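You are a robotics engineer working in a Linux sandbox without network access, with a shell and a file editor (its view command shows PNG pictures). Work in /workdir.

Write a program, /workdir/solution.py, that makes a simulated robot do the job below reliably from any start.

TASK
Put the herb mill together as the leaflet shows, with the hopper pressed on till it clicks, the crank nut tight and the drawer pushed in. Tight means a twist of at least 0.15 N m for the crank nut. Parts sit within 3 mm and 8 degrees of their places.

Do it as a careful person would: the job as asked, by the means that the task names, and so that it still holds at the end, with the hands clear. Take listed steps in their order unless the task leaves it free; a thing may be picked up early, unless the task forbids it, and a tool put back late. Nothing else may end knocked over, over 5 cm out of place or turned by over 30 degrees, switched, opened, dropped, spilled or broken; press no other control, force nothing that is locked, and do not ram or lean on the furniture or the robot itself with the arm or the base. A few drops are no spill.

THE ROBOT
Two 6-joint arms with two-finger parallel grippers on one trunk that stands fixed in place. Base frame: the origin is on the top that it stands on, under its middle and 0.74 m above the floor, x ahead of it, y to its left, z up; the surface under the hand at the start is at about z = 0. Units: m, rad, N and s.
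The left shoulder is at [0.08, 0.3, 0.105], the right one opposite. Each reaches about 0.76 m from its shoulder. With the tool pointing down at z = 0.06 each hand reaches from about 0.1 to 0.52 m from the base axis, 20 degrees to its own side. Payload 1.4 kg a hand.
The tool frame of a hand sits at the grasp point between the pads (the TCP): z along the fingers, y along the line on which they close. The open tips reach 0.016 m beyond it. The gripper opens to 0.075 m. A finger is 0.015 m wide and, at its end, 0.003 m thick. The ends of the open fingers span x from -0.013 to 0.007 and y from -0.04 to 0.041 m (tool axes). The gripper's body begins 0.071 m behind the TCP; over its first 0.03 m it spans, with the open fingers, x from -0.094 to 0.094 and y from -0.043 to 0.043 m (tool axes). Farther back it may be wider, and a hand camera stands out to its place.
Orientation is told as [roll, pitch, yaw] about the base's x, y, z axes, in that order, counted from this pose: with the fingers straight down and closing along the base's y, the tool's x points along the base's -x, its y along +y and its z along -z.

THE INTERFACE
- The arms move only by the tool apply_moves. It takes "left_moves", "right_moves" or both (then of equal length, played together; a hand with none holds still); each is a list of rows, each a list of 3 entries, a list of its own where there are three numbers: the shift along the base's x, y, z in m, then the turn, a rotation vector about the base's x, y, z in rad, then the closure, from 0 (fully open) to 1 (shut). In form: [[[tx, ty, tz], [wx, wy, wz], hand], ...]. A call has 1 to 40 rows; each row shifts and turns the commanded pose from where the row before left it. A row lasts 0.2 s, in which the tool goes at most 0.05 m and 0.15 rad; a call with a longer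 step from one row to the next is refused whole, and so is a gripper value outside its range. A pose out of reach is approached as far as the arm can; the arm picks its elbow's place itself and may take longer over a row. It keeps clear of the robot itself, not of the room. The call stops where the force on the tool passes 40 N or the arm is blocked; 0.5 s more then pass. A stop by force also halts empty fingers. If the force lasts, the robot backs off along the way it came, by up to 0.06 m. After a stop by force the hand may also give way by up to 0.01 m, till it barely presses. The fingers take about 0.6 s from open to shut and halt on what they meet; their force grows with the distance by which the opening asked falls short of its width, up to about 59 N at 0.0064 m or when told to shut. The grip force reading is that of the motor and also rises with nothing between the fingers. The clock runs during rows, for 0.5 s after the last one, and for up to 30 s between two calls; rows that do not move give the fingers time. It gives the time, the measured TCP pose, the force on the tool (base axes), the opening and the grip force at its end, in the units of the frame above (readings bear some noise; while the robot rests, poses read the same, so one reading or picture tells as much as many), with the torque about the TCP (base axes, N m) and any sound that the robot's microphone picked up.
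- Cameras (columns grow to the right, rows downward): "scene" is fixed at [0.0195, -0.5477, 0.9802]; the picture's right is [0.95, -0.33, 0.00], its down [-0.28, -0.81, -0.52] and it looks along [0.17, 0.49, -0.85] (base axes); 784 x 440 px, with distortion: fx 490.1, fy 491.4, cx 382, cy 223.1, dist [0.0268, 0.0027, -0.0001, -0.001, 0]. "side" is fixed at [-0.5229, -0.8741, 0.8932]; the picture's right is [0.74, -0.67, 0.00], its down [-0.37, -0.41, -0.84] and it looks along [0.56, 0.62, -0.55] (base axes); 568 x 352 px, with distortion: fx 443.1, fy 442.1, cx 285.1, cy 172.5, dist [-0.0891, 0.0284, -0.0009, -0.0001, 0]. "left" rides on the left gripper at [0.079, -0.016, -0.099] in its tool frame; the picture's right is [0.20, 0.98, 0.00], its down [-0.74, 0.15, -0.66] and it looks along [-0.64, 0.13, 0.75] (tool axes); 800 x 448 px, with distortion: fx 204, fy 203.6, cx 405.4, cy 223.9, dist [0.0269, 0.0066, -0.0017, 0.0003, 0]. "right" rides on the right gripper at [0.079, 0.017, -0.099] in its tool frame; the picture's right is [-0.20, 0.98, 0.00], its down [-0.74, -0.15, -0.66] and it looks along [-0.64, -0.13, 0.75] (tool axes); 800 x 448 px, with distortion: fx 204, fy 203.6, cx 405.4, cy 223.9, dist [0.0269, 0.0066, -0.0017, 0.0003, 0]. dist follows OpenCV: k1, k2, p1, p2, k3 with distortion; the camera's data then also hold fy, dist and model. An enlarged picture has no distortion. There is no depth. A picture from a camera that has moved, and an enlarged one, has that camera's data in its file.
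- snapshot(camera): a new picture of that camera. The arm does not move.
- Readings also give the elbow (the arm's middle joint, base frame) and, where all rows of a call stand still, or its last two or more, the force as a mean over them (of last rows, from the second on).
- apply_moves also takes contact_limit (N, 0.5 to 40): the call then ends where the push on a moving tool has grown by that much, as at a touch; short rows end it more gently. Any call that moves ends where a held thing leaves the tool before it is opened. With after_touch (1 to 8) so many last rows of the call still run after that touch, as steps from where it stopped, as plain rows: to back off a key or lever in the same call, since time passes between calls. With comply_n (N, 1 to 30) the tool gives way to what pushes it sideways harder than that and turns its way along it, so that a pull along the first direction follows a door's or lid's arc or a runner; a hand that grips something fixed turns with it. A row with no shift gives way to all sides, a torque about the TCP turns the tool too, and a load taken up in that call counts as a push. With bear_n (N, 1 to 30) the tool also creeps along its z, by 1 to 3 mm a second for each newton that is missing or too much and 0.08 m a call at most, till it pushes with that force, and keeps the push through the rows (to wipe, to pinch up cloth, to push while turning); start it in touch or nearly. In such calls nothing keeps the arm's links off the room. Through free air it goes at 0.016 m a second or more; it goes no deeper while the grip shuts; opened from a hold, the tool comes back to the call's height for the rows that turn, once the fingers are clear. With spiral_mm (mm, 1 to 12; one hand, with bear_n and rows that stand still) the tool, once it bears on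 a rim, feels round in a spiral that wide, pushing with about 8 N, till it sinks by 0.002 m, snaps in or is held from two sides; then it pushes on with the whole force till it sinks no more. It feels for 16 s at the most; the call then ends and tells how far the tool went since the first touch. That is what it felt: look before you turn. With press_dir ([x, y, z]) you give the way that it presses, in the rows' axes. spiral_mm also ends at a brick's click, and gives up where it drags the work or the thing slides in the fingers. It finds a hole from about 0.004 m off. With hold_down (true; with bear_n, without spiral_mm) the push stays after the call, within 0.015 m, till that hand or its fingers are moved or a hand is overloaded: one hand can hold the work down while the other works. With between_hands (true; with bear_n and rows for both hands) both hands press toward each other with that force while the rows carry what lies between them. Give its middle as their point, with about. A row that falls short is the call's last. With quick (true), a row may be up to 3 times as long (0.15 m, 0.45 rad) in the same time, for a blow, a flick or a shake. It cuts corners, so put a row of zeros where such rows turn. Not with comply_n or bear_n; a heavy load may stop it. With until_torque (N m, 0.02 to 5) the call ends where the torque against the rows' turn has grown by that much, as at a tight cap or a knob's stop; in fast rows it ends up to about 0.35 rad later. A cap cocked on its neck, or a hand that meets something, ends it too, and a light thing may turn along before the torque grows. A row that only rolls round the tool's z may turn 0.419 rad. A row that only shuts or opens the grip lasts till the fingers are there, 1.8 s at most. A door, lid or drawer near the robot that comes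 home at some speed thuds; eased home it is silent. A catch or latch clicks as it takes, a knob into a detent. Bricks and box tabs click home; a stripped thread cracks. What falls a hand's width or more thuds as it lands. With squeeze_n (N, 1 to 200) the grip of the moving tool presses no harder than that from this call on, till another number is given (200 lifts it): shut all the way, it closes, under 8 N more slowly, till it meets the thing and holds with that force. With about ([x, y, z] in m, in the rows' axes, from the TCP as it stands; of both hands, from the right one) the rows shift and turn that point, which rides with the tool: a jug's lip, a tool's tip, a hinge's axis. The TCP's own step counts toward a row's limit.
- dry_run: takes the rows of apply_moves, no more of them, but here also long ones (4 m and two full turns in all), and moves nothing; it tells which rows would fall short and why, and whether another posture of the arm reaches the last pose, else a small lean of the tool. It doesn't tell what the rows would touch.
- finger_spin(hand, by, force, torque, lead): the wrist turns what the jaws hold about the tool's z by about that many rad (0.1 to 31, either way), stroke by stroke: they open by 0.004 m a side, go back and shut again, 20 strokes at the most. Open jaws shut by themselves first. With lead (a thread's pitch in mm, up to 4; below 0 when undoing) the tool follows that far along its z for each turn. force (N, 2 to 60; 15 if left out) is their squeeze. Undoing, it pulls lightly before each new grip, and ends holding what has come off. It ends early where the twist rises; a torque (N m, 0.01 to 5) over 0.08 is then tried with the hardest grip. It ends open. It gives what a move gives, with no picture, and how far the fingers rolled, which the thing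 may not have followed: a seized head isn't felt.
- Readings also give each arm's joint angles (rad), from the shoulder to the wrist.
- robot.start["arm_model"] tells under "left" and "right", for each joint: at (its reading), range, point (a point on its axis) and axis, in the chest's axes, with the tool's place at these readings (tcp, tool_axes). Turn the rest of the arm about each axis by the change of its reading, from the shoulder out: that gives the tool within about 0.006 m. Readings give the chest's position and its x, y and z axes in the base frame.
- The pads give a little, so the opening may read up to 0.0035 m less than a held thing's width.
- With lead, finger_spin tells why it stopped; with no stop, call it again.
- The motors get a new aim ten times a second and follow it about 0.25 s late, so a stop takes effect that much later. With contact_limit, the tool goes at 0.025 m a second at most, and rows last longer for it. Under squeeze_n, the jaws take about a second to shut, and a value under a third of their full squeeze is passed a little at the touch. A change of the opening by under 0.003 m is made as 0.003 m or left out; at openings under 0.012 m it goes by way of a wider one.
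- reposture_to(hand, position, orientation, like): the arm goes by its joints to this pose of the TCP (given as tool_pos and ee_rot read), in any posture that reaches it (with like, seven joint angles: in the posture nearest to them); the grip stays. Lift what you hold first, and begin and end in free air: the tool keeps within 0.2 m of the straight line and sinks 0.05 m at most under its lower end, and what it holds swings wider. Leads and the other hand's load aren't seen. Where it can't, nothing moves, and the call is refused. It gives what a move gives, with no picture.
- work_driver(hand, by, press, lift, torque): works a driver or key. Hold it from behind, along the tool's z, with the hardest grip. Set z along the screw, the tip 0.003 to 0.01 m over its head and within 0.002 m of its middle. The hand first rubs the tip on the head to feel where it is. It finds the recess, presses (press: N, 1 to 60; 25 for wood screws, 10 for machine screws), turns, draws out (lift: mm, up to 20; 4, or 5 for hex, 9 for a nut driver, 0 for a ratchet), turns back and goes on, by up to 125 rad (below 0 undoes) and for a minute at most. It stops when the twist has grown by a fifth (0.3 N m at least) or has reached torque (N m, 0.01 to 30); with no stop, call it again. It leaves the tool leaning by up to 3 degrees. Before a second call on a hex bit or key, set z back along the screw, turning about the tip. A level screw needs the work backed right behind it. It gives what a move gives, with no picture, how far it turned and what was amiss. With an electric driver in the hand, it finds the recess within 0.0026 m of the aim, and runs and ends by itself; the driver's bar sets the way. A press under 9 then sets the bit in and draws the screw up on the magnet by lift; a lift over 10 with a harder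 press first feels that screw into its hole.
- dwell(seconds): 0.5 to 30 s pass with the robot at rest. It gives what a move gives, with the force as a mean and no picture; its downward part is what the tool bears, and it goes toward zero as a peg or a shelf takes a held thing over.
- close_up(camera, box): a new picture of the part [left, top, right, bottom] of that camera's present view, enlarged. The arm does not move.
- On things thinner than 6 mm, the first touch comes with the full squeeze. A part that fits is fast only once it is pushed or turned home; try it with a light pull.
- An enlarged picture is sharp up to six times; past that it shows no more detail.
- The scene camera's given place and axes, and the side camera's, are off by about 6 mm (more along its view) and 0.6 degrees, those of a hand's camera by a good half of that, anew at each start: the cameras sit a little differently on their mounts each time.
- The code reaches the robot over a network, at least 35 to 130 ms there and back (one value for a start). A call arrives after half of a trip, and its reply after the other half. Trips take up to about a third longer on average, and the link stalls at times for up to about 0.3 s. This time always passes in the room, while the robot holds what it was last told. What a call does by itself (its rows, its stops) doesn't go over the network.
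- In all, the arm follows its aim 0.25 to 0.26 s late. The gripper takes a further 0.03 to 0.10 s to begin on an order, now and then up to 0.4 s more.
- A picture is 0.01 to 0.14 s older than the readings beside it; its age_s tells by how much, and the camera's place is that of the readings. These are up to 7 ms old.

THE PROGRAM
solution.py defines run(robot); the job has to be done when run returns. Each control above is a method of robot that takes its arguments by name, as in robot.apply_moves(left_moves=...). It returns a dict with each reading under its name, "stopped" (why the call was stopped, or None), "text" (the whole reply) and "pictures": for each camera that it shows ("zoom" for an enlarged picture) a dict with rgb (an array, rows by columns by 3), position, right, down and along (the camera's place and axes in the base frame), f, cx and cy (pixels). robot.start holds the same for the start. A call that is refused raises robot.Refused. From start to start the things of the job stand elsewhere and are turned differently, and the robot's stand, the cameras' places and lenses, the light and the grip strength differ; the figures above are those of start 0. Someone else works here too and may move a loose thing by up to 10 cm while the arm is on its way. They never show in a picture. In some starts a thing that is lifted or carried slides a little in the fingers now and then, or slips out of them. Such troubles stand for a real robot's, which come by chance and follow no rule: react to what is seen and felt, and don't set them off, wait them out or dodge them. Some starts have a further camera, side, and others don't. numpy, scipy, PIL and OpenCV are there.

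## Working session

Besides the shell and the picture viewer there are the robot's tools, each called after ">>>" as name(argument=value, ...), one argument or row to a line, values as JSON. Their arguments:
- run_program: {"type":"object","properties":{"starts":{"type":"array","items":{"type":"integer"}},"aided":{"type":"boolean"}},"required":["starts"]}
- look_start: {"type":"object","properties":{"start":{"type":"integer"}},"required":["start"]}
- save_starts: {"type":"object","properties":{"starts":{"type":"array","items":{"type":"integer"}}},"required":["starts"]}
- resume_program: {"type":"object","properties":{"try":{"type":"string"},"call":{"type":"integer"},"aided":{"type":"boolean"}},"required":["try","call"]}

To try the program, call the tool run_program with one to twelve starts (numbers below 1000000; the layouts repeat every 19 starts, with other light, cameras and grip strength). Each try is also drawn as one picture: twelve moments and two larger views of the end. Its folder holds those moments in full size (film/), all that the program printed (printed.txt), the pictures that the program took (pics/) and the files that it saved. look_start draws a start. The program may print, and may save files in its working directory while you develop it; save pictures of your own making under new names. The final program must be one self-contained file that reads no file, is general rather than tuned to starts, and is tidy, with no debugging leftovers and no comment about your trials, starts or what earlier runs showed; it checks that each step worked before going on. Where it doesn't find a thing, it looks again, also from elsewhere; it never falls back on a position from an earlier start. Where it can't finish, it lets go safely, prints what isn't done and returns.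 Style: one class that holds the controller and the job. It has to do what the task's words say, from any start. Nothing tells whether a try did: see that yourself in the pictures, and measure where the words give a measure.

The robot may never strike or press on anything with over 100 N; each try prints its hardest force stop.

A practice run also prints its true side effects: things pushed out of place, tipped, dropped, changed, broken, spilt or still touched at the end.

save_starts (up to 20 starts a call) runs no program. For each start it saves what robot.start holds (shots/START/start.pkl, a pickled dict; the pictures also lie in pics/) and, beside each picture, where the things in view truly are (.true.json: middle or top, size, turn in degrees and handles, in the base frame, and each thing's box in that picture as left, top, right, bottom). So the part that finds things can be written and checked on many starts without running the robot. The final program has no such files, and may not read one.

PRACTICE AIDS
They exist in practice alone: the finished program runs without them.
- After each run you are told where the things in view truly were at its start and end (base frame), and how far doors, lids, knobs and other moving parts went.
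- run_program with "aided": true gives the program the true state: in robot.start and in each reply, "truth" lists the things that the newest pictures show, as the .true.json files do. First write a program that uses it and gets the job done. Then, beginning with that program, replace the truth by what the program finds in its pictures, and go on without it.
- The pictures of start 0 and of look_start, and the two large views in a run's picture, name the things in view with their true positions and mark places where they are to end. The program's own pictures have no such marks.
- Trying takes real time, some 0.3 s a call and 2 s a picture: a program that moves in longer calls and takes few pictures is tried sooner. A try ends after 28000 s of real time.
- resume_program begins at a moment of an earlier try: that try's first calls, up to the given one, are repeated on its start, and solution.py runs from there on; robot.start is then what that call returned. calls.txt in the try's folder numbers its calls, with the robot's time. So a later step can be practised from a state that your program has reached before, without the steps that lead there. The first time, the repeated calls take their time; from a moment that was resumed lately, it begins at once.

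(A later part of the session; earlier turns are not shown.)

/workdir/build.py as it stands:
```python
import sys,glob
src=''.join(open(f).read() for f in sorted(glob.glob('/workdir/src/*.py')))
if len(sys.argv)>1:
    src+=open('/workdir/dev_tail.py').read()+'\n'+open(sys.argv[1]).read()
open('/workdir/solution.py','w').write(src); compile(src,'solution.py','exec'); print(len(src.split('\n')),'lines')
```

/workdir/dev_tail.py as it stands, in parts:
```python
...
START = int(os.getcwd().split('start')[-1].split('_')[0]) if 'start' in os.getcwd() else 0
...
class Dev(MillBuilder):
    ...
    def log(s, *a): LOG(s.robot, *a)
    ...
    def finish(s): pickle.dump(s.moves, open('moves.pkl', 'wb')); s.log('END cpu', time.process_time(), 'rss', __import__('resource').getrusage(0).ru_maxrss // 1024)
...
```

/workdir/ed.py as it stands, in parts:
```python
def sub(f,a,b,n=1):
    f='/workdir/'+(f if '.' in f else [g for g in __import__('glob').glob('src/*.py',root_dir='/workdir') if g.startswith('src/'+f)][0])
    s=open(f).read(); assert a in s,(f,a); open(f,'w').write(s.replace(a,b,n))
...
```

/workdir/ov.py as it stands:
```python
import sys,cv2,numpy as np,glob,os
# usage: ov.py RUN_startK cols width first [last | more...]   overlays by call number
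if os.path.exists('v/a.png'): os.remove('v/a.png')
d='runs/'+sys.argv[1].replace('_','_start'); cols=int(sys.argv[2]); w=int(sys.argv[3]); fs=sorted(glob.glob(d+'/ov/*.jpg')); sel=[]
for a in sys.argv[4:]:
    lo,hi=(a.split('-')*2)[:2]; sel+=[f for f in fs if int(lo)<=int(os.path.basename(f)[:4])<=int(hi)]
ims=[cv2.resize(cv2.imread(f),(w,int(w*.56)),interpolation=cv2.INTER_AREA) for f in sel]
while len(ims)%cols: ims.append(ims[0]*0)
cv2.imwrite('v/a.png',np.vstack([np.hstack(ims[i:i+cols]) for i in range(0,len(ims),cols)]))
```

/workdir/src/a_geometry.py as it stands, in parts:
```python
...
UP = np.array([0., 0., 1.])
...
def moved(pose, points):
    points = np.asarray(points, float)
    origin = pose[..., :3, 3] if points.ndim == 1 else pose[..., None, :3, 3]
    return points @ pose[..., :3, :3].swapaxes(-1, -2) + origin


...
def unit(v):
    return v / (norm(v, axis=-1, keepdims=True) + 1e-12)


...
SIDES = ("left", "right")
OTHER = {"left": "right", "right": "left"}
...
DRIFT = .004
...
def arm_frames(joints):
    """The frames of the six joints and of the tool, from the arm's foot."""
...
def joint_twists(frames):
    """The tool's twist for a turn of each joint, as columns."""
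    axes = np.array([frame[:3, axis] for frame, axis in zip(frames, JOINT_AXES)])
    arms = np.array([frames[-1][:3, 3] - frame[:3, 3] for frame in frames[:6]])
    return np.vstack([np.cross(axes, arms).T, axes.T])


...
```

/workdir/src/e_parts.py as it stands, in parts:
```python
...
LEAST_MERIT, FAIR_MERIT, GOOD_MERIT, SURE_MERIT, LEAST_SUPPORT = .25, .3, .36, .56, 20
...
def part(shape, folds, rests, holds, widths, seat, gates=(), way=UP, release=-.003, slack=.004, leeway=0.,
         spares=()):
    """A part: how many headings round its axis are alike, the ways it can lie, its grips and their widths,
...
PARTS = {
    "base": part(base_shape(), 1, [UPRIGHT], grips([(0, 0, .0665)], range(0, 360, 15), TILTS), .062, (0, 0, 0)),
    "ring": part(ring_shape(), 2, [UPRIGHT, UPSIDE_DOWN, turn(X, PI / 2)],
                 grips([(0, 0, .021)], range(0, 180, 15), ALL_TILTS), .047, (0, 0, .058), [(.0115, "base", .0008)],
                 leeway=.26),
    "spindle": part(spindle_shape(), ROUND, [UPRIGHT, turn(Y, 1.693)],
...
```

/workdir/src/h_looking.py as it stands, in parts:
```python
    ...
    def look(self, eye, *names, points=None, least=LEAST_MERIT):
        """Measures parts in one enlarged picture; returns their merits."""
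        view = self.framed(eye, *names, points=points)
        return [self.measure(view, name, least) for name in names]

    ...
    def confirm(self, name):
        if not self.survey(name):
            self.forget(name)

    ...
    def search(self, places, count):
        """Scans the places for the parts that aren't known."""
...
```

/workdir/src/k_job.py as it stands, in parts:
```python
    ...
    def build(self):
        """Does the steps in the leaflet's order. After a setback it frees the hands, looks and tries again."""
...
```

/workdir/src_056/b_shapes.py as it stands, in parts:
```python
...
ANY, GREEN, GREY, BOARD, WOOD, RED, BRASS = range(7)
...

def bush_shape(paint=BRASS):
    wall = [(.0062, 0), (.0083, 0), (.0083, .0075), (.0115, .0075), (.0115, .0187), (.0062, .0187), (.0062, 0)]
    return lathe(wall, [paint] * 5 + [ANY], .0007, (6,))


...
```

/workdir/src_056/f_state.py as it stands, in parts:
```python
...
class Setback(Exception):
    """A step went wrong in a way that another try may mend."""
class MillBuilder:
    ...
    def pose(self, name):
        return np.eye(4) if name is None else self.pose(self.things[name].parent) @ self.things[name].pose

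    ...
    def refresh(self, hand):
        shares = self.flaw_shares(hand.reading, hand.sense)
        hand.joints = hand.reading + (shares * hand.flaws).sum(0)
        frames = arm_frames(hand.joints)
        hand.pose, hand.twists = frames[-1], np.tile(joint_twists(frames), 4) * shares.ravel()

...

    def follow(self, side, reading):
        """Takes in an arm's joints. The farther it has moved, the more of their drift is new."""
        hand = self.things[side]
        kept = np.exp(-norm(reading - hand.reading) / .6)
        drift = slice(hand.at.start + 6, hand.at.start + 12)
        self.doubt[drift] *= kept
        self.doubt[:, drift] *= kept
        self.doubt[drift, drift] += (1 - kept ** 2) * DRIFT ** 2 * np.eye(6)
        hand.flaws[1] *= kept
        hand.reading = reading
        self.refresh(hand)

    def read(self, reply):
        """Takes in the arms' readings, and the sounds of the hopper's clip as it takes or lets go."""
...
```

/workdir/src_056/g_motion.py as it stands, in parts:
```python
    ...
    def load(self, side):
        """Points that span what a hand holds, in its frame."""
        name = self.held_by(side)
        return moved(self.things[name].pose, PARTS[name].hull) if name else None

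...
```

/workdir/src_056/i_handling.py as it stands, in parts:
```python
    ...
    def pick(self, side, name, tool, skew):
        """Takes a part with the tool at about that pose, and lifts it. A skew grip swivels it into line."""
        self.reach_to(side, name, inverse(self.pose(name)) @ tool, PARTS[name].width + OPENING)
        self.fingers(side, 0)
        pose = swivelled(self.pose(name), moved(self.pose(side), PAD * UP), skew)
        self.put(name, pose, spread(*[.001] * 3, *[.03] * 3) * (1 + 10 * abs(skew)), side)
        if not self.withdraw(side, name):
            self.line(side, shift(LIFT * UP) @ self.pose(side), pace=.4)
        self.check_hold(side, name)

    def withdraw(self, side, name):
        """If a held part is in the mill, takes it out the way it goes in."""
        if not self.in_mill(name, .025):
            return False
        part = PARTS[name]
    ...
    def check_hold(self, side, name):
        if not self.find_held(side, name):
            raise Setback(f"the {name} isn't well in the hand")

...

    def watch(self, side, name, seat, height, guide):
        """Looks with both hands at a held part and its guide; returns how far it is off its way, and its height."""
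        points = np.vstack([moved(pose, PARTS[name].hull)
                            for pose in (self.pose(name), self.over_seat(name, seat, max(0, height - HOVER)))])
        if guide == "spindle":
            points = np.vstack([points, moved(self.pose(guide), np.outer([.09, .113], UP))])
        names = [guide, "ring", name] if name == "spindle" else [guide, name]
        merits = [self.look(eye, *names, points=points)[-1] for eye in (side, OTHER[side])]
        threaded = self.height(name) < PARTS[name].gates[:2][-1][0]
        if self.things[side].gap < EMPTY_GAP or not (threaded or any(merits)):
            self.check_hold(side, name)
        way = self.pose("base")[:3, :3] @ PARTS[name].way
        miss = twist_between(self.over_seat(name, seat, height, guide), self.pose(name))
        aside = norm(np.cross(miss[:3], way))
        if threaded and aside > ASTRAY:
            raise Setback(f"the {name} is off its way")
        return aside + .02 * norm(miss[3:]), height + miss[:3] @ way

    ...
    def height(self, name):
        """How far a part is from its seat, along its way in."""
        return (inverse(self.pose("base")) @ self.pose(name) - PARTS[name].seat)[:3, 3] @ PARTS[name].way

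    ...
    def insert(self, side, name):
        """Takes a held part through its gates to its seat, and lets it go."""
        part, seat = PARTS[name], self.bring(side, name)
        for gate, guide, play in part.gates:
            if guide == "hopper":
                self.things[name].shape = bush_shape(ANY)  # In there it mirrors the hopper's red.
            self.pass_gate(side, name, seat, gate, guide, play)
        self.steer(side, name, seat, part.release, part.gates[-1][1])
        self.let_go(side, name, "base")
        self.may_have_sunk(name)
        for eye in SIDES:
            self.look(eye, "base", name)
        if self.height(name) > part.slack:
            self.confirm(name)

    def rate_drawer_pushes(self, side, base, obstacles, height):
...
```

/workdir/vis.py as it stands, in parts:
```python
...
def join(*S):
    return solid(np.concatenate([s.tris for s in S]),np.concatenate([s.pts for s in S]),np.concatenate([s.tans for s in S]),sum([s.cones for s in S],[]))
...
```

```bash
cd /workdir; cat > t_tmp.py <<'E'
from ed import *
sub('b','''def bush_shape(paint=BRASS):''','''def bush_shape(flank=BRASS):''')
sub('b','''[paint] * 5 + [ANY], .0007, (6,))''','''[flank] * 4 + [BRASS, ANY], .0007, (6,))''')
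sub('i','''# In there it mirrors the hopper's red.''','''# In there its flank mirrors the hopper's red.''')
sub('f','''    def follow(self, side, reading):
        """Takes in an arm's joints. The farther it has moved, the more of their drift is new."""
        hand = self.things[side]
        kept = np.exp(-norm(reading - hand.reading) / .6)
        drift = slice(hand.at.start + 6, hand.at.start + 12)
        self.doubt[drift] *= kept
        self.doubt[:, drift] *= kept
        self.doubt[drift, drift] += (1 - kept ** 2) * DRIFT ** 2 * np.eye(6)
        hand.flaws[1] *= kept
        hand.reading = reading
''','''    def doubt_joints(self, side, amount, kept=1.):
        """Keeps a share of what is known of the drift in an arm's joints, and adds doubt to it."""
        hand = self.things[side]
        drift = slice(hand.at.start + 6, hand.at.start + 12)
        self.doubt[drift] *= kept
        self.doubt[:, drift] *= kept
        self.doubt[drift, drift] += amount ** 2 * np.eye(6)
        hand.flaws[1] *= kept

    def follow(self, side, reading):
        """Takes in an arm's joints. The farther it has moved, the more of their drift is new."""
        hand = self.things[side]
        kept = np.exp(-norm(reading - hand.reading) / .6)
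        self.doubt_joints(side, np.sqrt(1 - kept ** 2) * DRIFT, kept)
        hand.reading = reading
''')
sub('i','''    def watch(self, side, name, seat, height, guide):''','''    def sight_across(self, side, name):
        """Seeks a held part with the other hand's camera, allowing for an arm that is farther off than it seemed.

        The holding hand's own camera can't tell well whether the part is over the spindle or in front of it.
        """
        for _ in range(3):
            self.doubt_joints(side, 3 * DRIFT)
            if self.look(OTHER[side], name)[0]:
                return
        raise Setback(f"the other hand doesn't see the {name} over the spindle")

    def watch(self, side, name, seat, height, guide):''')
sub('i','''            self.check_hold(side, name)
        way = self.pose("base")[:3, :3] @ PARTS[name].way
''','''            self.check_hold(side, name)
        if guide == "spindle" and not merits[1] and self.height(name) > PARTS[name].gates[0][0]:
            self.sight_across(side, name)
            self.look(side, *names, points=points)
        way = self.pose("base")[:3, :3] @ PARTS[name].way
''')
sub('i','''        for eye in SIDES:
            self.look(eye, "base", name)
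        if self.height(name) > part.slack:
            self.confirm(name)
''','''        best = max(self.look(eye, "base", name)[-1] for eye in SIDES)
        if best < GOOD_MERIT or self.height(name) > part.slack:
            self.confirm(name)
''')
E
python3 t_tmp.py; grep -n "def joint_twists" -A10 src/a_geometry.py
cat > exp/inject.py <<'E'
class Done(Exception): pass
class Short(Dev):
    hit = set()
    def tighten_nut(s): raise Done
    def sight_across(s, side, name):
        s.log('ACROSS', name); p = s.pose(name); super().sight_across(side, name); s.log('ACROSS moved', (s.pose(name) - p)[:3, 3] * 1000)
    def watch(s, side, name, seat, height, guide):
        if guide == 'spindle' and name not in s.hit:
            s.hit.add(name); h = s.things[side]
            s.look(side, 'spindle', name)
            ray = unit((moved(s.pose('spindle'), .11 * UP) - s.pose(side + ' camera')[:3, 3]) * [1, 1, .3])
            e = ray * (.016 if (START + len(s.hit)) % 3 else -.014)
            h.flaws[1] += np.linalg.solve(joint_twists(arm_frames(h.joints)), np.r_[s.pose(side + ' foot')[:3, :3].T @ e, 0, 0, 0]); s.refresh(h)
            s.log('INJECT', name, e * 1000)
        return super().watch(side, name, seat, height, guide)
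def run(robot):
    b = Short(robot)
    try: b.build()
    except Done: pass
    finally: b.finish()
E
python3 build.py exp/inject.py
```

```text
172:def joint_twists(frames):
173-    """The tool's twist for a turn of each joint, as columns."""
174-    axes = np.array([frame[:3, axis] for frame, axis in zip(frames, JOINT_AXES)])
175-    arms = np.array([frames[-1][:3, 3] - frame[:3, 3] for frame in frames[:6]])
176-    return np.vstack([np.cross(axes, arms).T, axes.T])
177-
178-
179-def effort(joints, force):
180-    """How far beyond its joints an arm has to aim to press with a force, without turning the hand."""
181-    return joint_twists(arm_frames(joints))[:3].T @ force / STIFFNESS
182-
2476 lines
```

>>> run_program(
  starts=[189,181,186,190],
)

```text
start 189: the program ran to its end; ended at 627 s after 571 calls; force stops 0; side effects: none; picture: runs/060_start189/film.png
truly, at the start (base frame, m): mill base middle [0.371, 0.096, 0.035], turned 103.0 degrees; ring burr middle [0.308, 0.259, 0.02], turned 102.0 degrees; burr spindle middle [0.313, -0.03, 0.056], turned -159.0 degrees; bearing bush middle [0.202, -0.289, 0.018], turned -115.0 degrees; hopper lid middle [0.19, -0.08, 0.016], turned 12.0 degrees; mill crank middle [0.413, -0.372, 0.025], turned 84.0 degrees; mill drawer middle [0.21, 0.392, 0.027], turned -39.0 degrees; mill hopper middle [0.439, 0.485, 0.038], turned -22.0 degrees; crank nut middle [0.251, -0.264, 0.015], turned -79.0 degrees; parts board middle [0.33, 0.363, 0.009], turned -89.0 degrees; parts board middle [0.344, -0.217, 0.004], turned -89.0 degrees; leaflet middle [0.598, 0.079, 0.133], turned -89.0 degrees; washing tub middle [0.296, -0.685, 0.03], turned -90.0 degrees; tea towel middle [0.279,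 -0.704, 0.028], its own corners [[0.287, -0.605, 0.009], [0.387, -0.648, 0.005], [0.343, -0.704, 0.035], [0.163, -0.696, 0.005]], 17% lying open
truly, at the end (base frame, m): mill base middle [0.364, 0.1, 0.035], turned 142.0 degrees; ring burr middle [0.356, 0.09, 0.07], turned 142.0 degrees; burr spindle middle [0.356, 0.09, 0.107], turned -151.0 degrees; bearing bush middle [0.356, 0.09, 0.106], turned -78.0 degrees; hopper lid middle [0.356, 0.09, 0.123], turned -39.0 degrees; mill crank middle [0.321, 0.071, 0.15], turned -151.0 degrees; mill drawer middle [0.21, 0.392, 0.027], turned -39.0 degrees; mill hopper middle [0.356, 0.091, 0.088], turned -77.0 degrees; crank nut middle [0.355, 0.09, 0.161], turned -115.0 degrees; leaflet middle [0.598, 0.079, 0.133], turned -89.0 degrees; parts board middle [0.344, -0.217, 0.004], turned -89.0 degrees; parts board middle [0.33, 0.363, 0.009], turned -89.0 degrees
Trying to fit the nut: the nut is off its way.

start 181: the program ran to its end; ended at 650 s after 584 calls; force stops 0; side effects: none; picture: runs/060_start181/film.png
truly, at the start (base frame, m): mill base middle [0.31, -0.113, 0.035], turned -165.0 degrees; ring burr middle [0.345, 0.063, 0.02], turned -71.0 degrees; burr spindle middle [0.616, 0.122, 0.01], turned 127.0 degrees; bearing bush middle [0.4, -0.526, 0.018], turned -90.0 degrees; hopper lid middle [0.433, -0.289, 0.019], turned 138.0 degrees; mill crank middle [0.239, -0.392, 0.025], turned 12.0 degrees; mill drawer middle [0.244, 0.265, 0.027], turned -54.0 degrees; mill hopper middle [0.525, 0.264, 0.038], turned -168.0 degrees; crank nut middle [0.325, -0.278, 0.015], turned -38.0 degrees; parts board middle [0.376, 0.162, 0.009], turned -91.0 degrees; parts board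 middle [0.364, -0.418, 0.004], turned -91.0 degrees; leaflet middle [0.631, -0.133, 0.133], turned -91.0 degrees
truly, at the end (base frame, m): mill base middle [0.31, -0.113, 0.035], turned -165.0 degrees; ring burr middle [0.313, -0.125, 0.07], turned -165.0 degrees; burr spindle middle [0.314, -0.124, 0.107], turned -27.0 degrees; bearing bush middle [0.314, -0.124, 0.106], turned -36.0 degrees; hopper lid middle [0.314, -0.124, 0.123], turned -178.0 degrees; mill crank middle [0.332, -0.089, 0.15], turned 63.0 degrees; mill drawer middle [0.244, 0.265, 0.027], turned -54.0 degrees; mill hopper middle [0.313, -0.125, 0.088], turned 136.0 degrees; crank nut middle [0.314, -0.123, 0.161], turned -8.0 degrees; parts board middle [0.376, 0.162, 0.009], turned -91.0 degrees; leaflet middle [0.631, -0.133, 0.133], turned -91.0 degrees; parts board middle [0.364, -0.418, 0.004], turned -91.0 degrees
Trying to fit the crank: the right arm was stopped in row 7 (right hand): the held thing left the tool; the commanded pose is now the measured one.

start 186: the program ran to its end; ended at 488 s after 472 calls; force stops 0; side effects: none; picture: runs/060_start186/film.png
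truly, at the start (base frame, m): mill base middle [0.328, 0.051, 0.035], turned 146.0 degrees; ring burr middle [0.203, 0.197, 0.018], turned 82.0 degrees; burr spindle middle [0.408, 0.228, 0.064], turned 95.0 degrees; bearing bush middle [0.191, -0.102, 0.018], turned 22.0 degrees; hopper lid middle [0.352, -0.135, 0.019], turned -87.0 degrees; mill crank middle [0.317, -0.275, 0.025], turned -84.0 degrees; mill drawer middle [0.186, 0.414, 0.027], turned 120.0 degrees; mill hopper middle [0.362, 0.435, 0.038], turned -96.0 degrees; crank nut middle [0.37, -0.289, 0.015], turned 58.0 degrees; parts board middle [0.346, 0.358, 0.009], turned -90.0 degrees; parts board middle [0.346, -0.222, 0.004], turned -90.0 degrees; leaflet middle [0.607, 0.068, 0.133], turned -90.0 degrees; washing tub middle [0.296, -0.685, 0.03], turned -90.0 degrees; tea towel middle [0.279, -0.704, 0.028], its own corners [[0.287, -0.605, 0.009], [0.387, -0.648, 0.005], [0.343, -0.704, 0.035], [0.163, -0.696, 0.005]], 17% lying open
truly, at the end (base frame, m): mill base middle [0.328, 0.051, 0.035], turned 146.0 degrees; ring burr middle [0.32, 0.041, 0.07], turned 146.0 degrees; burr spindle middle [0.321, 0.04, 0.107], turned 60.0 degrees; bearing bush middle [0.321, 0.041, 0.106], turned 41.0 degrees; hopper lid middle [0.321, 0.041, 0.123], turned -109.0 degrees; mill crank middle [0.301, 0.006, 0.15], turned -120.0 degrees; mill drawer middle [0.186, 0.414, 0.027], turned 120.0 degrees; mill hopper middle [0.321, 0.041, 0.088], turned -160.0 degrees; crank nut middle [0.321, 0.04, 0.161], turned 114.0 degrees; parts board middle [0.346, 0.358, 0.009], turned -90.0 degrees; leaflet middle [0.607, 0.068, 0.133], turned -90.0 degrees; parts board middle [0.346, -0.222, 0.004], turned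 -90.0 degrees

start 190: the program ran to its end; ended at 603 s after 518 calls; force stops 0; side effects: none; picture: runs/060_start190/film.png
truly, at the start (base frame, m): mill base middle [0.356, -0.025, 0.035], turned -60.0 degrees; ring burr middle [0.2, 0.041, 0.012], turned -126.0 degrees; burr spindle middle [0.13, 0.167, 0.056], turned 5.0 degrees; bearing bush middle [0.327, -0.212, 0.018], turned -63.0 degrees; hopper lid middle [0.378, -0.376, 0.019], turned 75.0 degrees; mill crank middle [0.145, -0.132, 0.017], turned 58.0 degrees; mill drawer middle [0.37, 0.364, 0.027], turned 150.0 degrees; mill hopper middle [0.253, 0.221, 0.038], turned -71.0 degrees; crank nut middle [0.293, -0.415, 0.015], turned -161.0 degrees; parts board middle [0.316, 0.277, 0.009], turned -90.0 degrees; parts board middle [0.318, -0.303, 0.004], turned -90.0 degrees; leaflet middle [0.578, -0.012, 0.133], turned -90.0 degrees
truly, at the end (base frame, m): mill base middle [0.356, -0.025, 0.035], turned -60.0 degrees; ring burr middle [0.366, -0.02, 0.07], turned 120.0 degrees; burr spindle middle [0.366, -0.019, 0.107], turned -69.0 degrees; bearing bush middle [0.366, -0.019, 0.106], turned -39.0 degrees; hopper lid middle [0.366, -0.019, 0.123], turned 134.0 degrees; mill crank middle [0.352, 0.019, 0.15], turned 111.0 degrees; mill drawer middle [0.37, 0.364, 0.027], turned 150.0 degrees; mill hopper middle [0.366, -0.019, 0.088], turned -104.0 degrees; crank nut middle [0.366, -0.018, 0.161], turned -97.0 degrees; parts board middle [0.316, 0.277, 0.009], turned -90.0 degrees; leaflet middle [0.578, -0.012, 0.133], turned -90.0 degrees; parts board middle [0.318, -0.303, 0.004], turned -90.0 degrees
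Trying to fit the nut: the nut isn't where it was.
```

```bash
cd /workdir; for k in 189 181 186 190; do echo == $k; python3 - $k <<'E'
import sys,re
L=open(f'runs/060_start{sys.argv[1]}/log.txt').read().split('\n')
for i,l in enumerate(L):
    if 'INJECT' in l:
        out=[re.sub(' +',' ',l)]; w=0
        for x in L[i+1:]:
            m=re.search(r'match (\w+) (\w+) (None|score ([\d.]+) sur (\d+) n (\d+) d \[(.*?)\])',x)
            if m and w==0: out.append('%s.%s:'%(m[1][0],m[2][:4])+('%.2f/%.0f'%(float(m[4])-.003*int(m[5]),sum(float(a)**2 for a in m[7].split()[:3])**.5) if m[4] else '-'))
            elif 'ACROSS' in x: out.append(re.sub(' +',' ',x[12:]))
            elif 'WATCH' in x:
                w+=1; out.append('W'+re.search(r'-> \S+ aside \S+',x)[0][2:].replace('aside ','a'))
                if w==4: break
        print(' '.join(out))
    if 'SETBACK' in l: print(l[:150])
E
done
```

```text
== 189
 197 270.7 INJECT hopper [12.4 -8.8 -5. ] l.spin:0.39/2 l.hopp:0.56/0 r.spin:0.76/2 r.hopp:0.15/5 r.hopp:0.56/12 W 121.2 a1.8 W 106.4 a5.7 W 96.2 a3.2 W 66.3 a3.6
 285 352.8 INJECT bush [13.5 -8. -3.2] l.spin:0.26/1 l.spin:0.83/8 l.bush:0.41/1 r.spin:0.18/2 r.spin:0.77/6 r.bush:0.04/1 r.bush:0.09/12 ACROSS bush r.bush:0.08/12 r.bush:0.31/18 r.bush:0.26/20 r.bush:0.34/20 ACROSS moved [-17.7 4.6 5.1] l.spin:0.80/11 l.bush:0.41/1 W 92.6 a2.5 W 68.7 a3.1 W 68.2 a1.3 W 57.4 a1.9
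 364 410.6 INJECT lid [-9.6 -9.8 2.6] r.spin:0.09/1 r.spin:0.42/4 r.lid:0.49/0 l.spin:0.67/2 l.lid:0.08/0 l.lid:0.19/15 ACROSS lid l.lid:0.27/17 l.lid:0.32/17 ACROSS moved [ 9.9 12.8 -3.2] r.spin:0.86/3 r.lid:0.50/0 W 56.3 a6.2 W 50.8 a2.5 W 52.0 a2.2 W 54.8 a1.5
 441 486.5 INJECT crank [14.2 6.9 -2.8] r.spin:0.28/1 r.spin:0.31/5 r.cran:0.66/0 l.spin:0.68/2 l.cran:0.19/1 l.cran:0.39/12 W 46.3 a8.3 W 26.6 a2.9 W 32.4 a3.1 W 30.3 a5.5
 501 540.6 INJECT nut [11. 11.2 -3. ] r.spin:0.31/0 r.spin:0.78/5 r.nut:0.45/0 l.spin:0.23/5 l.spin:0.66/4 l.nut:0.09/6 l.nut:0.17/11 ACROSS nut l.nut:0.31/15 l.nut:0.38/17 ACROSS moved [-14.3 -3.4 3.2] r.spin:0.64/8 r.nut:0.47/1 W 40.1 a3.0 W 39.9 a3.3 W 17.0 a2.3 W 17.6 a0.6
 508  544.0 SETBACK fit nut Setback('the nut is off its way') ['fit', 'insert', 'pass_gate', 'steer', 'watch', 'watch', 'watch']
== 181
 243 343.4 INJECT hopper [ 10.2 -11.7 -3.9] l.spin:0.16/1 l.spin:0.68/14 l.hopp:0.43/0 r.spin:0.15/6 r.spin:0.80/8 r.hopp:0.30/6 r.hopp:0.55/13 W 119.2 a3.7 W 105.5 a10.9 W 102.4 a2.7 W 97.3 a2.6
 320 417.3 INJECT bush [-12.6 -5.7 2.3] r.spin:0.31/3 r.spin:0.83/6 r.bush:0.50/0 l.spin:0.42/6 l.bush:0.10/5 l.bush:0.35/10 ACROSS bush l.bush:0.34/10 l.bush:0.35/10 ACROSS moved [ 9. 3.5 -1. ] r.spin:0.68/3 r.bush:0.49/2 W 88.6 a3.9 W 66.6 a0.6 W 59.9 a0.7 W 53.0 a2.0
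 394 469.6 INJECT lid [12. 9.6 -4.6] r.spin:0.22/3 r.spin:0.72/11 r.lid:0.52/0 l.spin:0.12/6 l.spin:0.55/7 l.lid:0.06/1 l.lid:0.34/13 ACROSS lid l.lid:0.36/14 l.lid:0.38/14 ACROSS moved [-11.4 -5.1 4.4] r.spin:0.64/14 r.lid:0.52/0 W 70.5 a9.8 W 51.1 a11.5 W 55.8 a2.9 W 55.4 a1.5
 454  508.9 SETBACK fit crank Setback('the right arm was stopped in row 7 (right hand): the held thing left the tool; the commanded pose is now the me
 505 593.4 INJECT crank [ 9. 12.6 -4.1] r.spin:0.32/1 r.spin:0.74/9 r.cran:0.70/0 l.spin:0.14/7 l.spin:0.57/6 l.cran:0.16/3 l.cran:0.32/14 ACROSS crank l.cran:0.38/16 ACROSS moved [ -3.7 -15.4 0.3] r.spin:0.58/9 r.cran:0.69/0 W 46.6 a3.0 W 28.4 a5.1 W 28.4 a1.2 W 28.3 a1.4
 560 637.2 INJECT nut [-12.4 -5.2 3.8] r.spin:0.30/5 r.spin:0.67/11 r.nut:0.65/0 l.spin:0.59/6 l.nut:0.07/2 l.nut:0.37/11 W 37.2 a1.1 W 16.0 a1.9 W 16.0 a1.3 W 15.7 a0.7
== 186
 172 239.5 INJECT hopper [14.2 -5.8 -4.5] l.spin:0.27/3 l.spin:0.67/15 l.hopp:0.50/0 r.spin:0.27/3 r.spin:0.62/9 r.hopp:0.15/5 r.hopp:0.41/13 W 121.6 a8.0 W 105.4 a3.5 W 97.1 a3.2 W 68.0 a3.4
 248 311.7 INJECT bush [ 11.8 -10.6 -2.4] l.spin:0.27/1 l.spin:0.70/7 l.bush:0.44/0 r.spin:0.14/5 r.spin:0.73/11 r.bush:0.03/1 r.bush:0.40/16 W 83.8 a4.2 W 69.0 a3.6 W 68.3 a0.8 W 59.9 a1.3
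 311 362.7 INJECT lid [-7.5 11.4 3.2] l.spin:0.26/1 l.spin:0.45/4 l.lid:0.43/0 r.spin:0.46/1 r.lid:0.07/1 r.lid:0.45/17 W 63.9 a5.8 W 54.0 a1.4 W 43.0 a1.0 W 34.3 a2.6
 370 419.1 INJECT crank [ 9.1 12.7 -3.4] r.spin:0.30/2 r.spin:0.70/8 r.cran:0.58/0 l.spin:0.23/10 l.spin:0.62/6 l.cran:0.15/3 l.cran:0.22/11 ACROSS crank l.cran:0.22/13 l.cran:0.40/18 ACROSS moved [-10. -13.6 4.3] r.spin:0.74/4 r.cran:0.50/6 W 47.4 a2.8 W 29.2 a2.3 W 28.4 a1.1 W 28.0 a1.2
 446 474.3 INJECT nut [10.5 11.6 -3.5] r.spin:0.32/1 r.spin:0.89/8 r.nut:0.52/0 l.spin:0.17/5 l.spin:0.67/5 l.nut:0.03/0 l.nut:0.26/15 ACROSS nut l.nut:0.27/17 l.nut:0.26/18 ACROSS moved [-14. -1.5 8. ] r.spin:0.49/10 r.nut:0.53/1 W 37.6 a2.9 W 16.5 a4.0 W 15.7 a1.5 W 15.7 a1.6
== 190
 186 285.5 INJECT hopper [14.7 5. -3.9] r.spin:0.26/3 r.spin:0.69/13 r.hopp:0.48/0 l.spin:0.17/3 l.spin:0.68/9 l.hopp:0.10/4 l.hopp:0.38/15 W 118.7 a2.2 W 103.6 a4.2 W 96.4 a1.8 W 67.6 a0.3
 260 359.8 INJECT bush [-11.1 -8.3 2.2] r.spin:0.34/3 r.spin:0.85/7 r.bush:0.46/0 l.spin:0.44/6 l.bush:0.04/5 l.bush:0.26/12 ACROSS bush l.bush:0.27/12 l.bush:0.28/12 ACROSS moved [10.4 4.2 -1.8] r.spin:0.52/4 r.bush:0.44/1 W 79.1 a2.7 W 67.6 a1.6 W 66.4 a4.8 W 67.2 a3.3
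 343 424.4 INJECT lid [12.3 9.4 -3.9] r.spin:0.17/3 r.spin:0.75/9 r.lid:0.47/0 l.spin:0.21/5 l.spin:0.69/8 l.lid:0.08/1 l.lid:0.30/13 ACROSS lid l.lid:0.38/15 ACROSS moved [-12.9 -3.1 5.2] r.spin:0.77/4 r.lid:0.48/0 W 67.7 a3.1 W 51.2 a2.5 W 54.1 a0.5 W 42.2 a0.3
 409 484.0 INJECT crank [ 8.3 -13.3 -3.4] l.spin:0.55/2 l.cran:0.60/0 r.spin:0.56/3 r.cran:0.25/3 r.cran:0.43/13 W 48.8 a8.7 W 27.2 a7.6 W 31.8 a1.2 W 32.9 a1.4
 451  512.7 SETBACK fit nut Setback("the nut isn't where it was") ['fit', 'pick', 'reach_to']
 492 588.3 INJECT nut [-10.9 -8.3 3.1] r.spin:0.26/2 r.spin:0.76/12 r.nut:0.54/0 l.spin:0.61/7 l.nut:0.07/3 l.nut:0.33/12 ACROSS nut l.nut:0.31/11 l.nut:0.34/12 ACROSS moved [10. 3. -3.4] r.spin:0.60/5 r.nut:0.55/1 W 33.4 a2.3 W 15.3 a2.2 W 14.0 a0.7 W 18.2 a1.4
```

```bash
cd /workdir; for k in 189 181 186 190; do grep -B5 "END fit bush" runs/060_start$k/log.txt | grep -E "bush" | sed 's/  */ /g' | cut -c1-110; done; python3 build.py; awk 'length>120' solution.py; grep -c "DEV" solution.py; cp solution.py final_061.py; diff final_057.py final_061.py
```

```text
 341 380.8 match left bush score 0.63 sur 5 n 206 d [ -4.6 3.2 4.3 -23.4 0.6 0.3] sd [ 1.1 1. 2. 40.1 40. 20.2
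 342 380.8 match right bush score 0.58 sur 15 n 242 d [ -8. -12.8 7.8 22.7 -13.2 0.1] sd [ 1. 0.8 0.9 17.7 18.
 342 380.8 END fit bush h -0.8 ? None
 375 443.7 match left bush score 0.60 sur 11 n 259 d [ -2.5 8.5 8. -35.4 -13.8 -0. ] sd [ 1. 1. 2.1 40.1 40.1 
 376 443.7 match right bush score 0.59 sur 18 n 207 d [-6.4 -5.4 1.7 29.2 -8.9 -2.6] sd [ 0.6 0.9 0.8 15.8 15.
 376 443.7 END fit bush h -1.7 ? None
 292 334.7 match left bush score 0.54 sur 6 n 208 d [ -3.2 5. 2.9 -25.5 -17.2 1.2] sd [ 1.1 1. 2. 40.1 40.1 20
 293 334.7 match right bush score 0.60 sur 12 n 245 d [-5.4 -8.2 7.6 27.6 1.3 0.2] sd [ 0.8 0.7 0.7 18.2 18.7 
 293 334.7 END fit bush h -0.8 ? None
 324 397.3 match left bush score 0.50 sur 10 n 255 d [ -2.9 9.2 6.3 -45.9 -7.1 0.1] sd [ 1. 1.1 2.1 40. 40. 20
 325 397.3 match right bush score 0.50 sur 13 n 203 d [ -1.8 -4.6 0.9 21.6 -31.9 -3.4] sd [ 0.6 0.9 0.9 15.7 1
 325 397.3 END fit bush h -1.7 ? None
2326 lines
0
425c425
< def bush_shape(paint=BRASS):
---
> def bush_shape(flank=BRASS):
427c427
<     return lathe(wall, [paint] * 5 + [ANY], .0007, (6,))
---
>     return lathe(wall, [flank] * 4 + [BRASS, ANY], .0007, (6,))
1101,1102c1101,1102
<     def follow(self, side, reading):
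<         """Takes in an arm's joints. The farther it has moved, the more of their drift is new."""
---
>     def doubt_joints(self, side, amount, kept=1.):
>         """Keeps a share of what is known of the drift in an arm's joints, and adds doubt to it."""
1104d1103
<         kept = np.exp(-norm(reading - hand.reading) / .6)
1108c1107
<         self.doubt[drift, drift] += (1 - kept ** 2) * DRIFT ** 2 * np.eye(6)
---
>         self.doubt[drift, drift] += amount ** 2 * np.eye(6)
1109a1109,1114
> 
>     def follow(self, side, reading):
>         """Takes in an arm's joints. The farther it has moved, the more of their drift is new."""
>         hand = self.things[side]
>         kept = np.exp(-norm(reading - hand.reading) / .6)
>         self.doubt_joints(side, np.sqrt(1 - kept ** 2) * DRIFT, kept)
1823a1829,1839
>     def sight_across(self, side, name):
>         """Seeks a held part with the other hand's camera, allowing for an arm that is farther off than it seemed.
> 
>         The holding hand's own camera can't tell well whether the part is over the spindle or in front of it.
>         """
>         for _ in range(3):
>             self.doubt_joints(side, 3 * DRIFT)
>             if self.look(OTHER[side], name)[0]:
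>                 return
>         raise Setback(f"the other hand doesn't see the {name} over the spindle")
> 
1834a1851,1853
>         if guide == "spindle" and not merits[1] and self.height(name) > PARTS[name].gates[0][0]:
>             self.sight_across(side, name)
>             self.look(side, *names, points=points)
1972c1991
<                 self.things[name].shape = bush_shape(ANY)  # In there it mirrors the hopper's red.
---
>                 self.things[name].shape = bush_shape(ANY)  # In there its flank mirrors the hopper's red.
1977,1979c1996,1997
<         for eye in SIDES:
<             self.look(eye, "base", name)
<         if self.height(name) > part.slack:
---
>         best = max(self.look(eye, "base", name)[-1] for eye in SIDES)
>         if best < GOOD_MERIT or self.height(name) > part.slack:
```

```bash
cd /workdir; python3 -c "
import json
for t in json.load(open('shots/189/pics/000_scene.true.json')): print(t)" 2>&1 | cut -c1-220 | head -14; for k in 170 171 172 174 175; do grep -B5 "END fit bush" runs/056_start$k/log.txt | grep -E "match.*bush" | sed 's/  */ /g' | cut -c1-130; done
```

```text
time_s
things
 328 378.7 match left bush score 0.69 sur 12 n 220 d [ -7. 5.6 6.6 -7.7 -25.5 1. ] sd [ 1.1 1. 2. 40.1 40. 20.2] px/mm 3.1
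 329 378.7 match right bush score 0.68 sur 14 n 213 d [-5.5 -7.6 3.5 30.5 3. -0.7] sd [ 0.9 0.6 0.7 17.2 17.6 20.1] px/mm 4.4
 323 387.2 match left bush score 0.59 sur 8 n 255 d [ -4.5 6.5 5.7 -57.3 -6. 0.6] sd [ 1.1 1.1 2.3 40.1 40.2 20.2] px/mm 3.7
 324 387.2 match right bush score 0.67 sur 15 n 206 d [-4.5 -6.3 1.6 22.6 -8.9 -1.5] sd [ 0.7 0.8 0.9 15.5 15.5 20.3] px/mm 2.6
 337 463.9 match left bush score 0.70 sur 11 n 254 d [ -6.1 7.3 8.3 -48. -18.1 -1.5] sd [ 1. 1. 2. 40. 40. 20.1] px/mm 2.7
 338 463.9 match right bush score 0.62 sur 9 n 206 d [ -3.9 -4.4 1.8 22.7 -16.2 -0.2] sd [ 0.7 0.9 0.8 18. 17.6 20.2] px/mm 3.1
 316 384.2 match left bush score 0.78 sur 12 n 190 d [ -7.9 1.8 6.8 4.6 -42.5 0.1] sd [ 1.1 1. 2. 40.1 40.1 20.2] px/mm 2.9
 317 384.2 match right bush score 0.63 sur 16 n 254 d [ -3.1 -11.1 6.5 19.7 10.3 -0.3] sd [ 1. 0.5 0.7 17. 17.7 20.2] px/mm 4.1
 302 348.8 match left bush score 0.67 sur 10 n 238 d [ -4.6 6.2 5.3 -30.6 -23.7 -0.9] sd [ 1. 1. 2. 40. 40. 20.1] px/mm 4.3
 303 348.8 match right bush score 0.71 sur 12 n 213 d [ -5.3 -4.9 2.4 13.2 -11.6 0.1] sd [ 0.6 0.8 0.8 15.3 15. 20.2] px/mm 3.1
```

```bash
cd /workdir; python3 ov.py 060_189 2 780 341 342 338 339
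```

```text
(no output)
```

View /workdir/v/a.png

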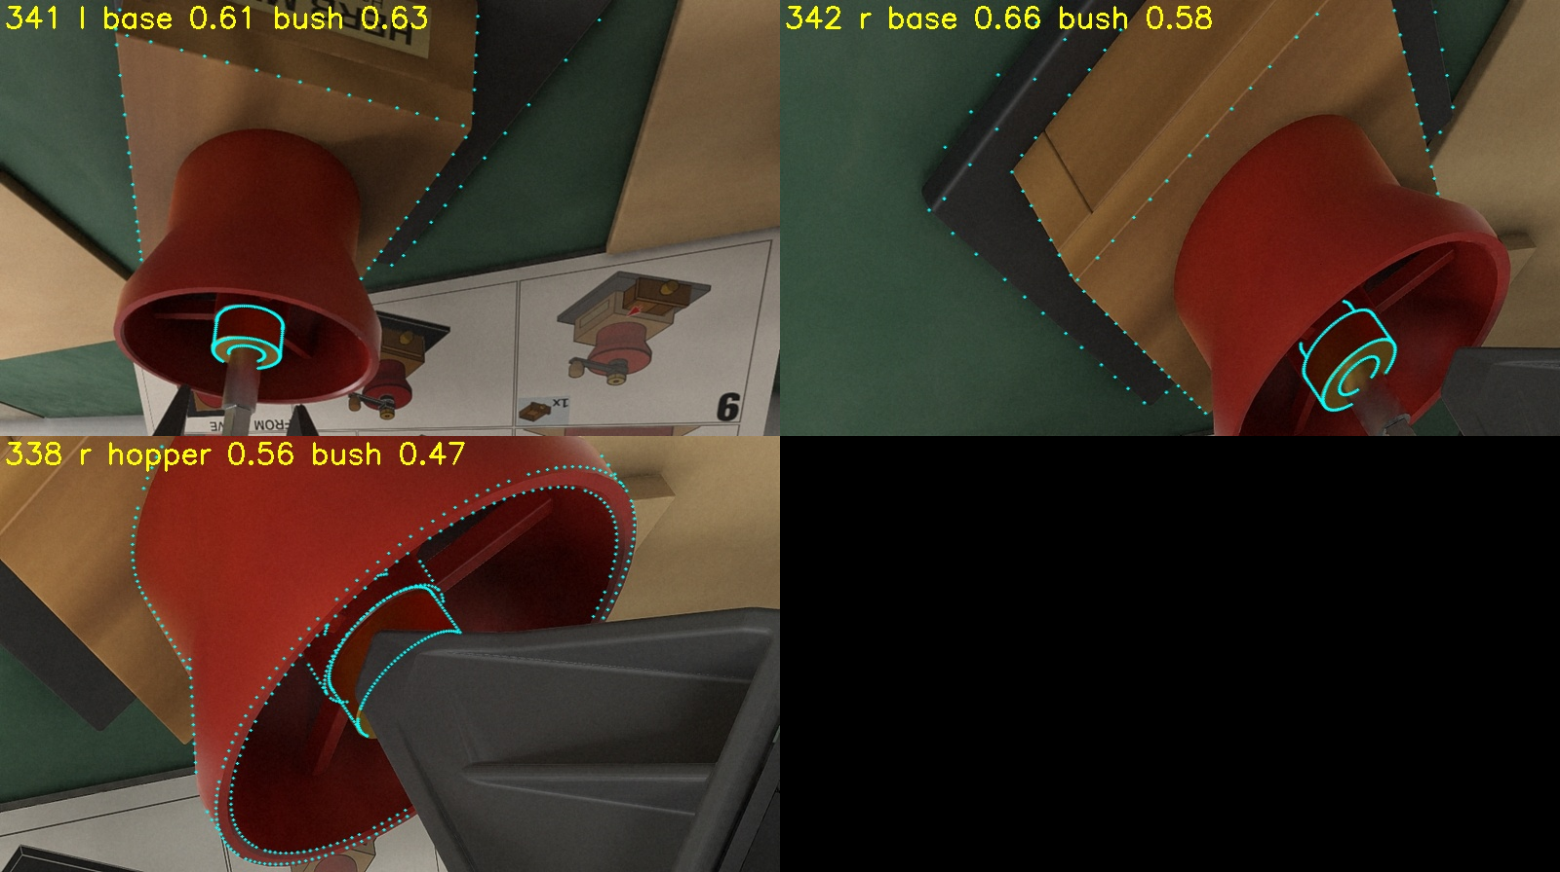

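```bash
cd /workdir; python3 -c "
import json
for t in json.load(open('shots/189/pics/000_scene.true.json'))['things']: print({k:v for k,v in t.items() if k in ('name','size','centre','size_m','middle')} or t)" 2>&1 | cut -c1-220 | head -14; cat t_dims.py | head -60
```

```text
{'name': 'mill base', 'centre': [0.371, 0.096, 0.035], 'size': [0.15, 0.15, 0.07]}
{'name': 'ring burr', 'centre': [0.308, 0.259, 0.02], 'size': [0.06, 0.047, 0.024]}
{'name': 'burr spindle', 'centre': [0.313, -0.03, 0.056], 'size': [0.031, 0.031, 0.113]}
{'name': 'bearing bush', 'centre': [0.202, -0.289, 0.018], 'size': [0.023, 0.023, 0.019]}
{'name': 'hopper lid', 'centre': [0.19, -0.08, 0.016], 'size': [0.09, 0.09, 0.021]}
{'name': 'mill crank', 'centre': [0.413, -0.372, 0.025], 'size': [0.098, 0.023, 0.034]}
{'name': 'mill drawer', 'centre': [0.21, 0.392, 0.027], 'size': [0.084, 0.113, 0.038]}
{'name': 'mill hopper', 'centre': [0.439, 0.485, 0.038], 'size': [0.09, 0.09, 0.06]}
{'name': 'crank nut', 'centre': [0.251, -0.264, 0.015], 'size': [0.026, 0.026, 0.014]}
{'name': 'parts board', 'centre': [0.33, 0.363, 0.009], 'size': [0.3, 0.33, 0.018]}
{'name': 'parts board', 'centre': [0.344, -0.217, 0.004], 'size': [0.3, 0.33, 0.008]}
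{'name': 'leaflet', 'centre': [0.598, 0.079, 0.133], 'size': [0.42, 0.193, 0.265]}
{'name': 'washing tub', 'centre': [0.296, -0.685, 0.03], 'size': [0.21, 0.29, 0.06]}
{'name': 'tea towel', 'centre': [0.279, -0.704, 0.028]}
from mock import *
def fitdims(make,p0,data,steps,iters=6,verbose=True):
    """data: list of (view,pose,cover). Gauss-Newton on dims with poses eliminated."""
    p=dict(p0); keys=list(steps); poses=[d[1] for d in data]; cov=spread(*[.003]*3,*[.05]*3)
    for it in range(iters):
        H=np.diag([1/steps[k]**2 for k in keys]); g=H@np.array([p0[k]-p[k] for k in keys]); sc=[]
        shape=make(**p); others=[make(**{**p,k:p[k]+1e-5}) for k in keys]
        for i,(v,_,cover) in enumerate(data):
            m=visible_marks(v,shape,poses[i],cover,900)
            if m is None: continue
            reach=max(1.2,m.scale*(.001 if it<iters//2 else .0004))
            fit=refine(v,m,poses[i],poses[i],cov,[reach*1.5,reach]); poses[i]=fit.pose; sc.append(round(fit.score,2))
            uv,n,S=projected_marks(v,m,poses[i]); e,q=find_edges(v,m,uv,n,reach); w=q/(reach**2+(1.5*e)**2)
            eye=moved(inverse(poses[i]),v.pose[:3,3]); P0=outline(shape,eye)[0]; idx=cdist(m.points,P0).argmin(1); D=[]
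            for o in others:
                P1=outline(o,eye)[0]
                D.append(((pixels(v,moved(poses[i],P1[idx]))-pixels(v,moved(poses[i],P0[idx])))*n).sum(1)/1e-5 if len(P1)==len(P0) else np.zeros(len(idx)))
            D=np.array(D).T; A=S.T@(S*w[:,None])+np.linalg.inv(cov); Bm=S.T@(D*w[:,None])
            H=H+D.T@(D*w[:,None])-Bm.T@np.linalg.solve(A,Bm); g=g+D.T@(w*e)-Bm.T@np.linalg.solve(A,S.T@(w*e))
        d=np.linalg.solve(H,g)
        for k,x in zip(keys,d): p[k]+=x
        if verbose and it in (0,iters-1): print(it,sc,{k:round(p[k]*1000,2) for k in keys})
    return p,poses
def show(shape,data,poses,cols=2,w=800):
    ims=[]
    for (v,_,cover),P in zip(data,poses):
        im=v.rgb[...,::-1].copy(); m=visible_marks(v,shape,P,cover,900)
        for u in pixels(v,moved(P,m.points)): cv2.circle(im,tuple(int(round(a*16)) for a in u),14,(255,255,0),-1,cv2.LINE_AA,4)
        ims.append(im)
    grid(ims,cols,w=w)
```

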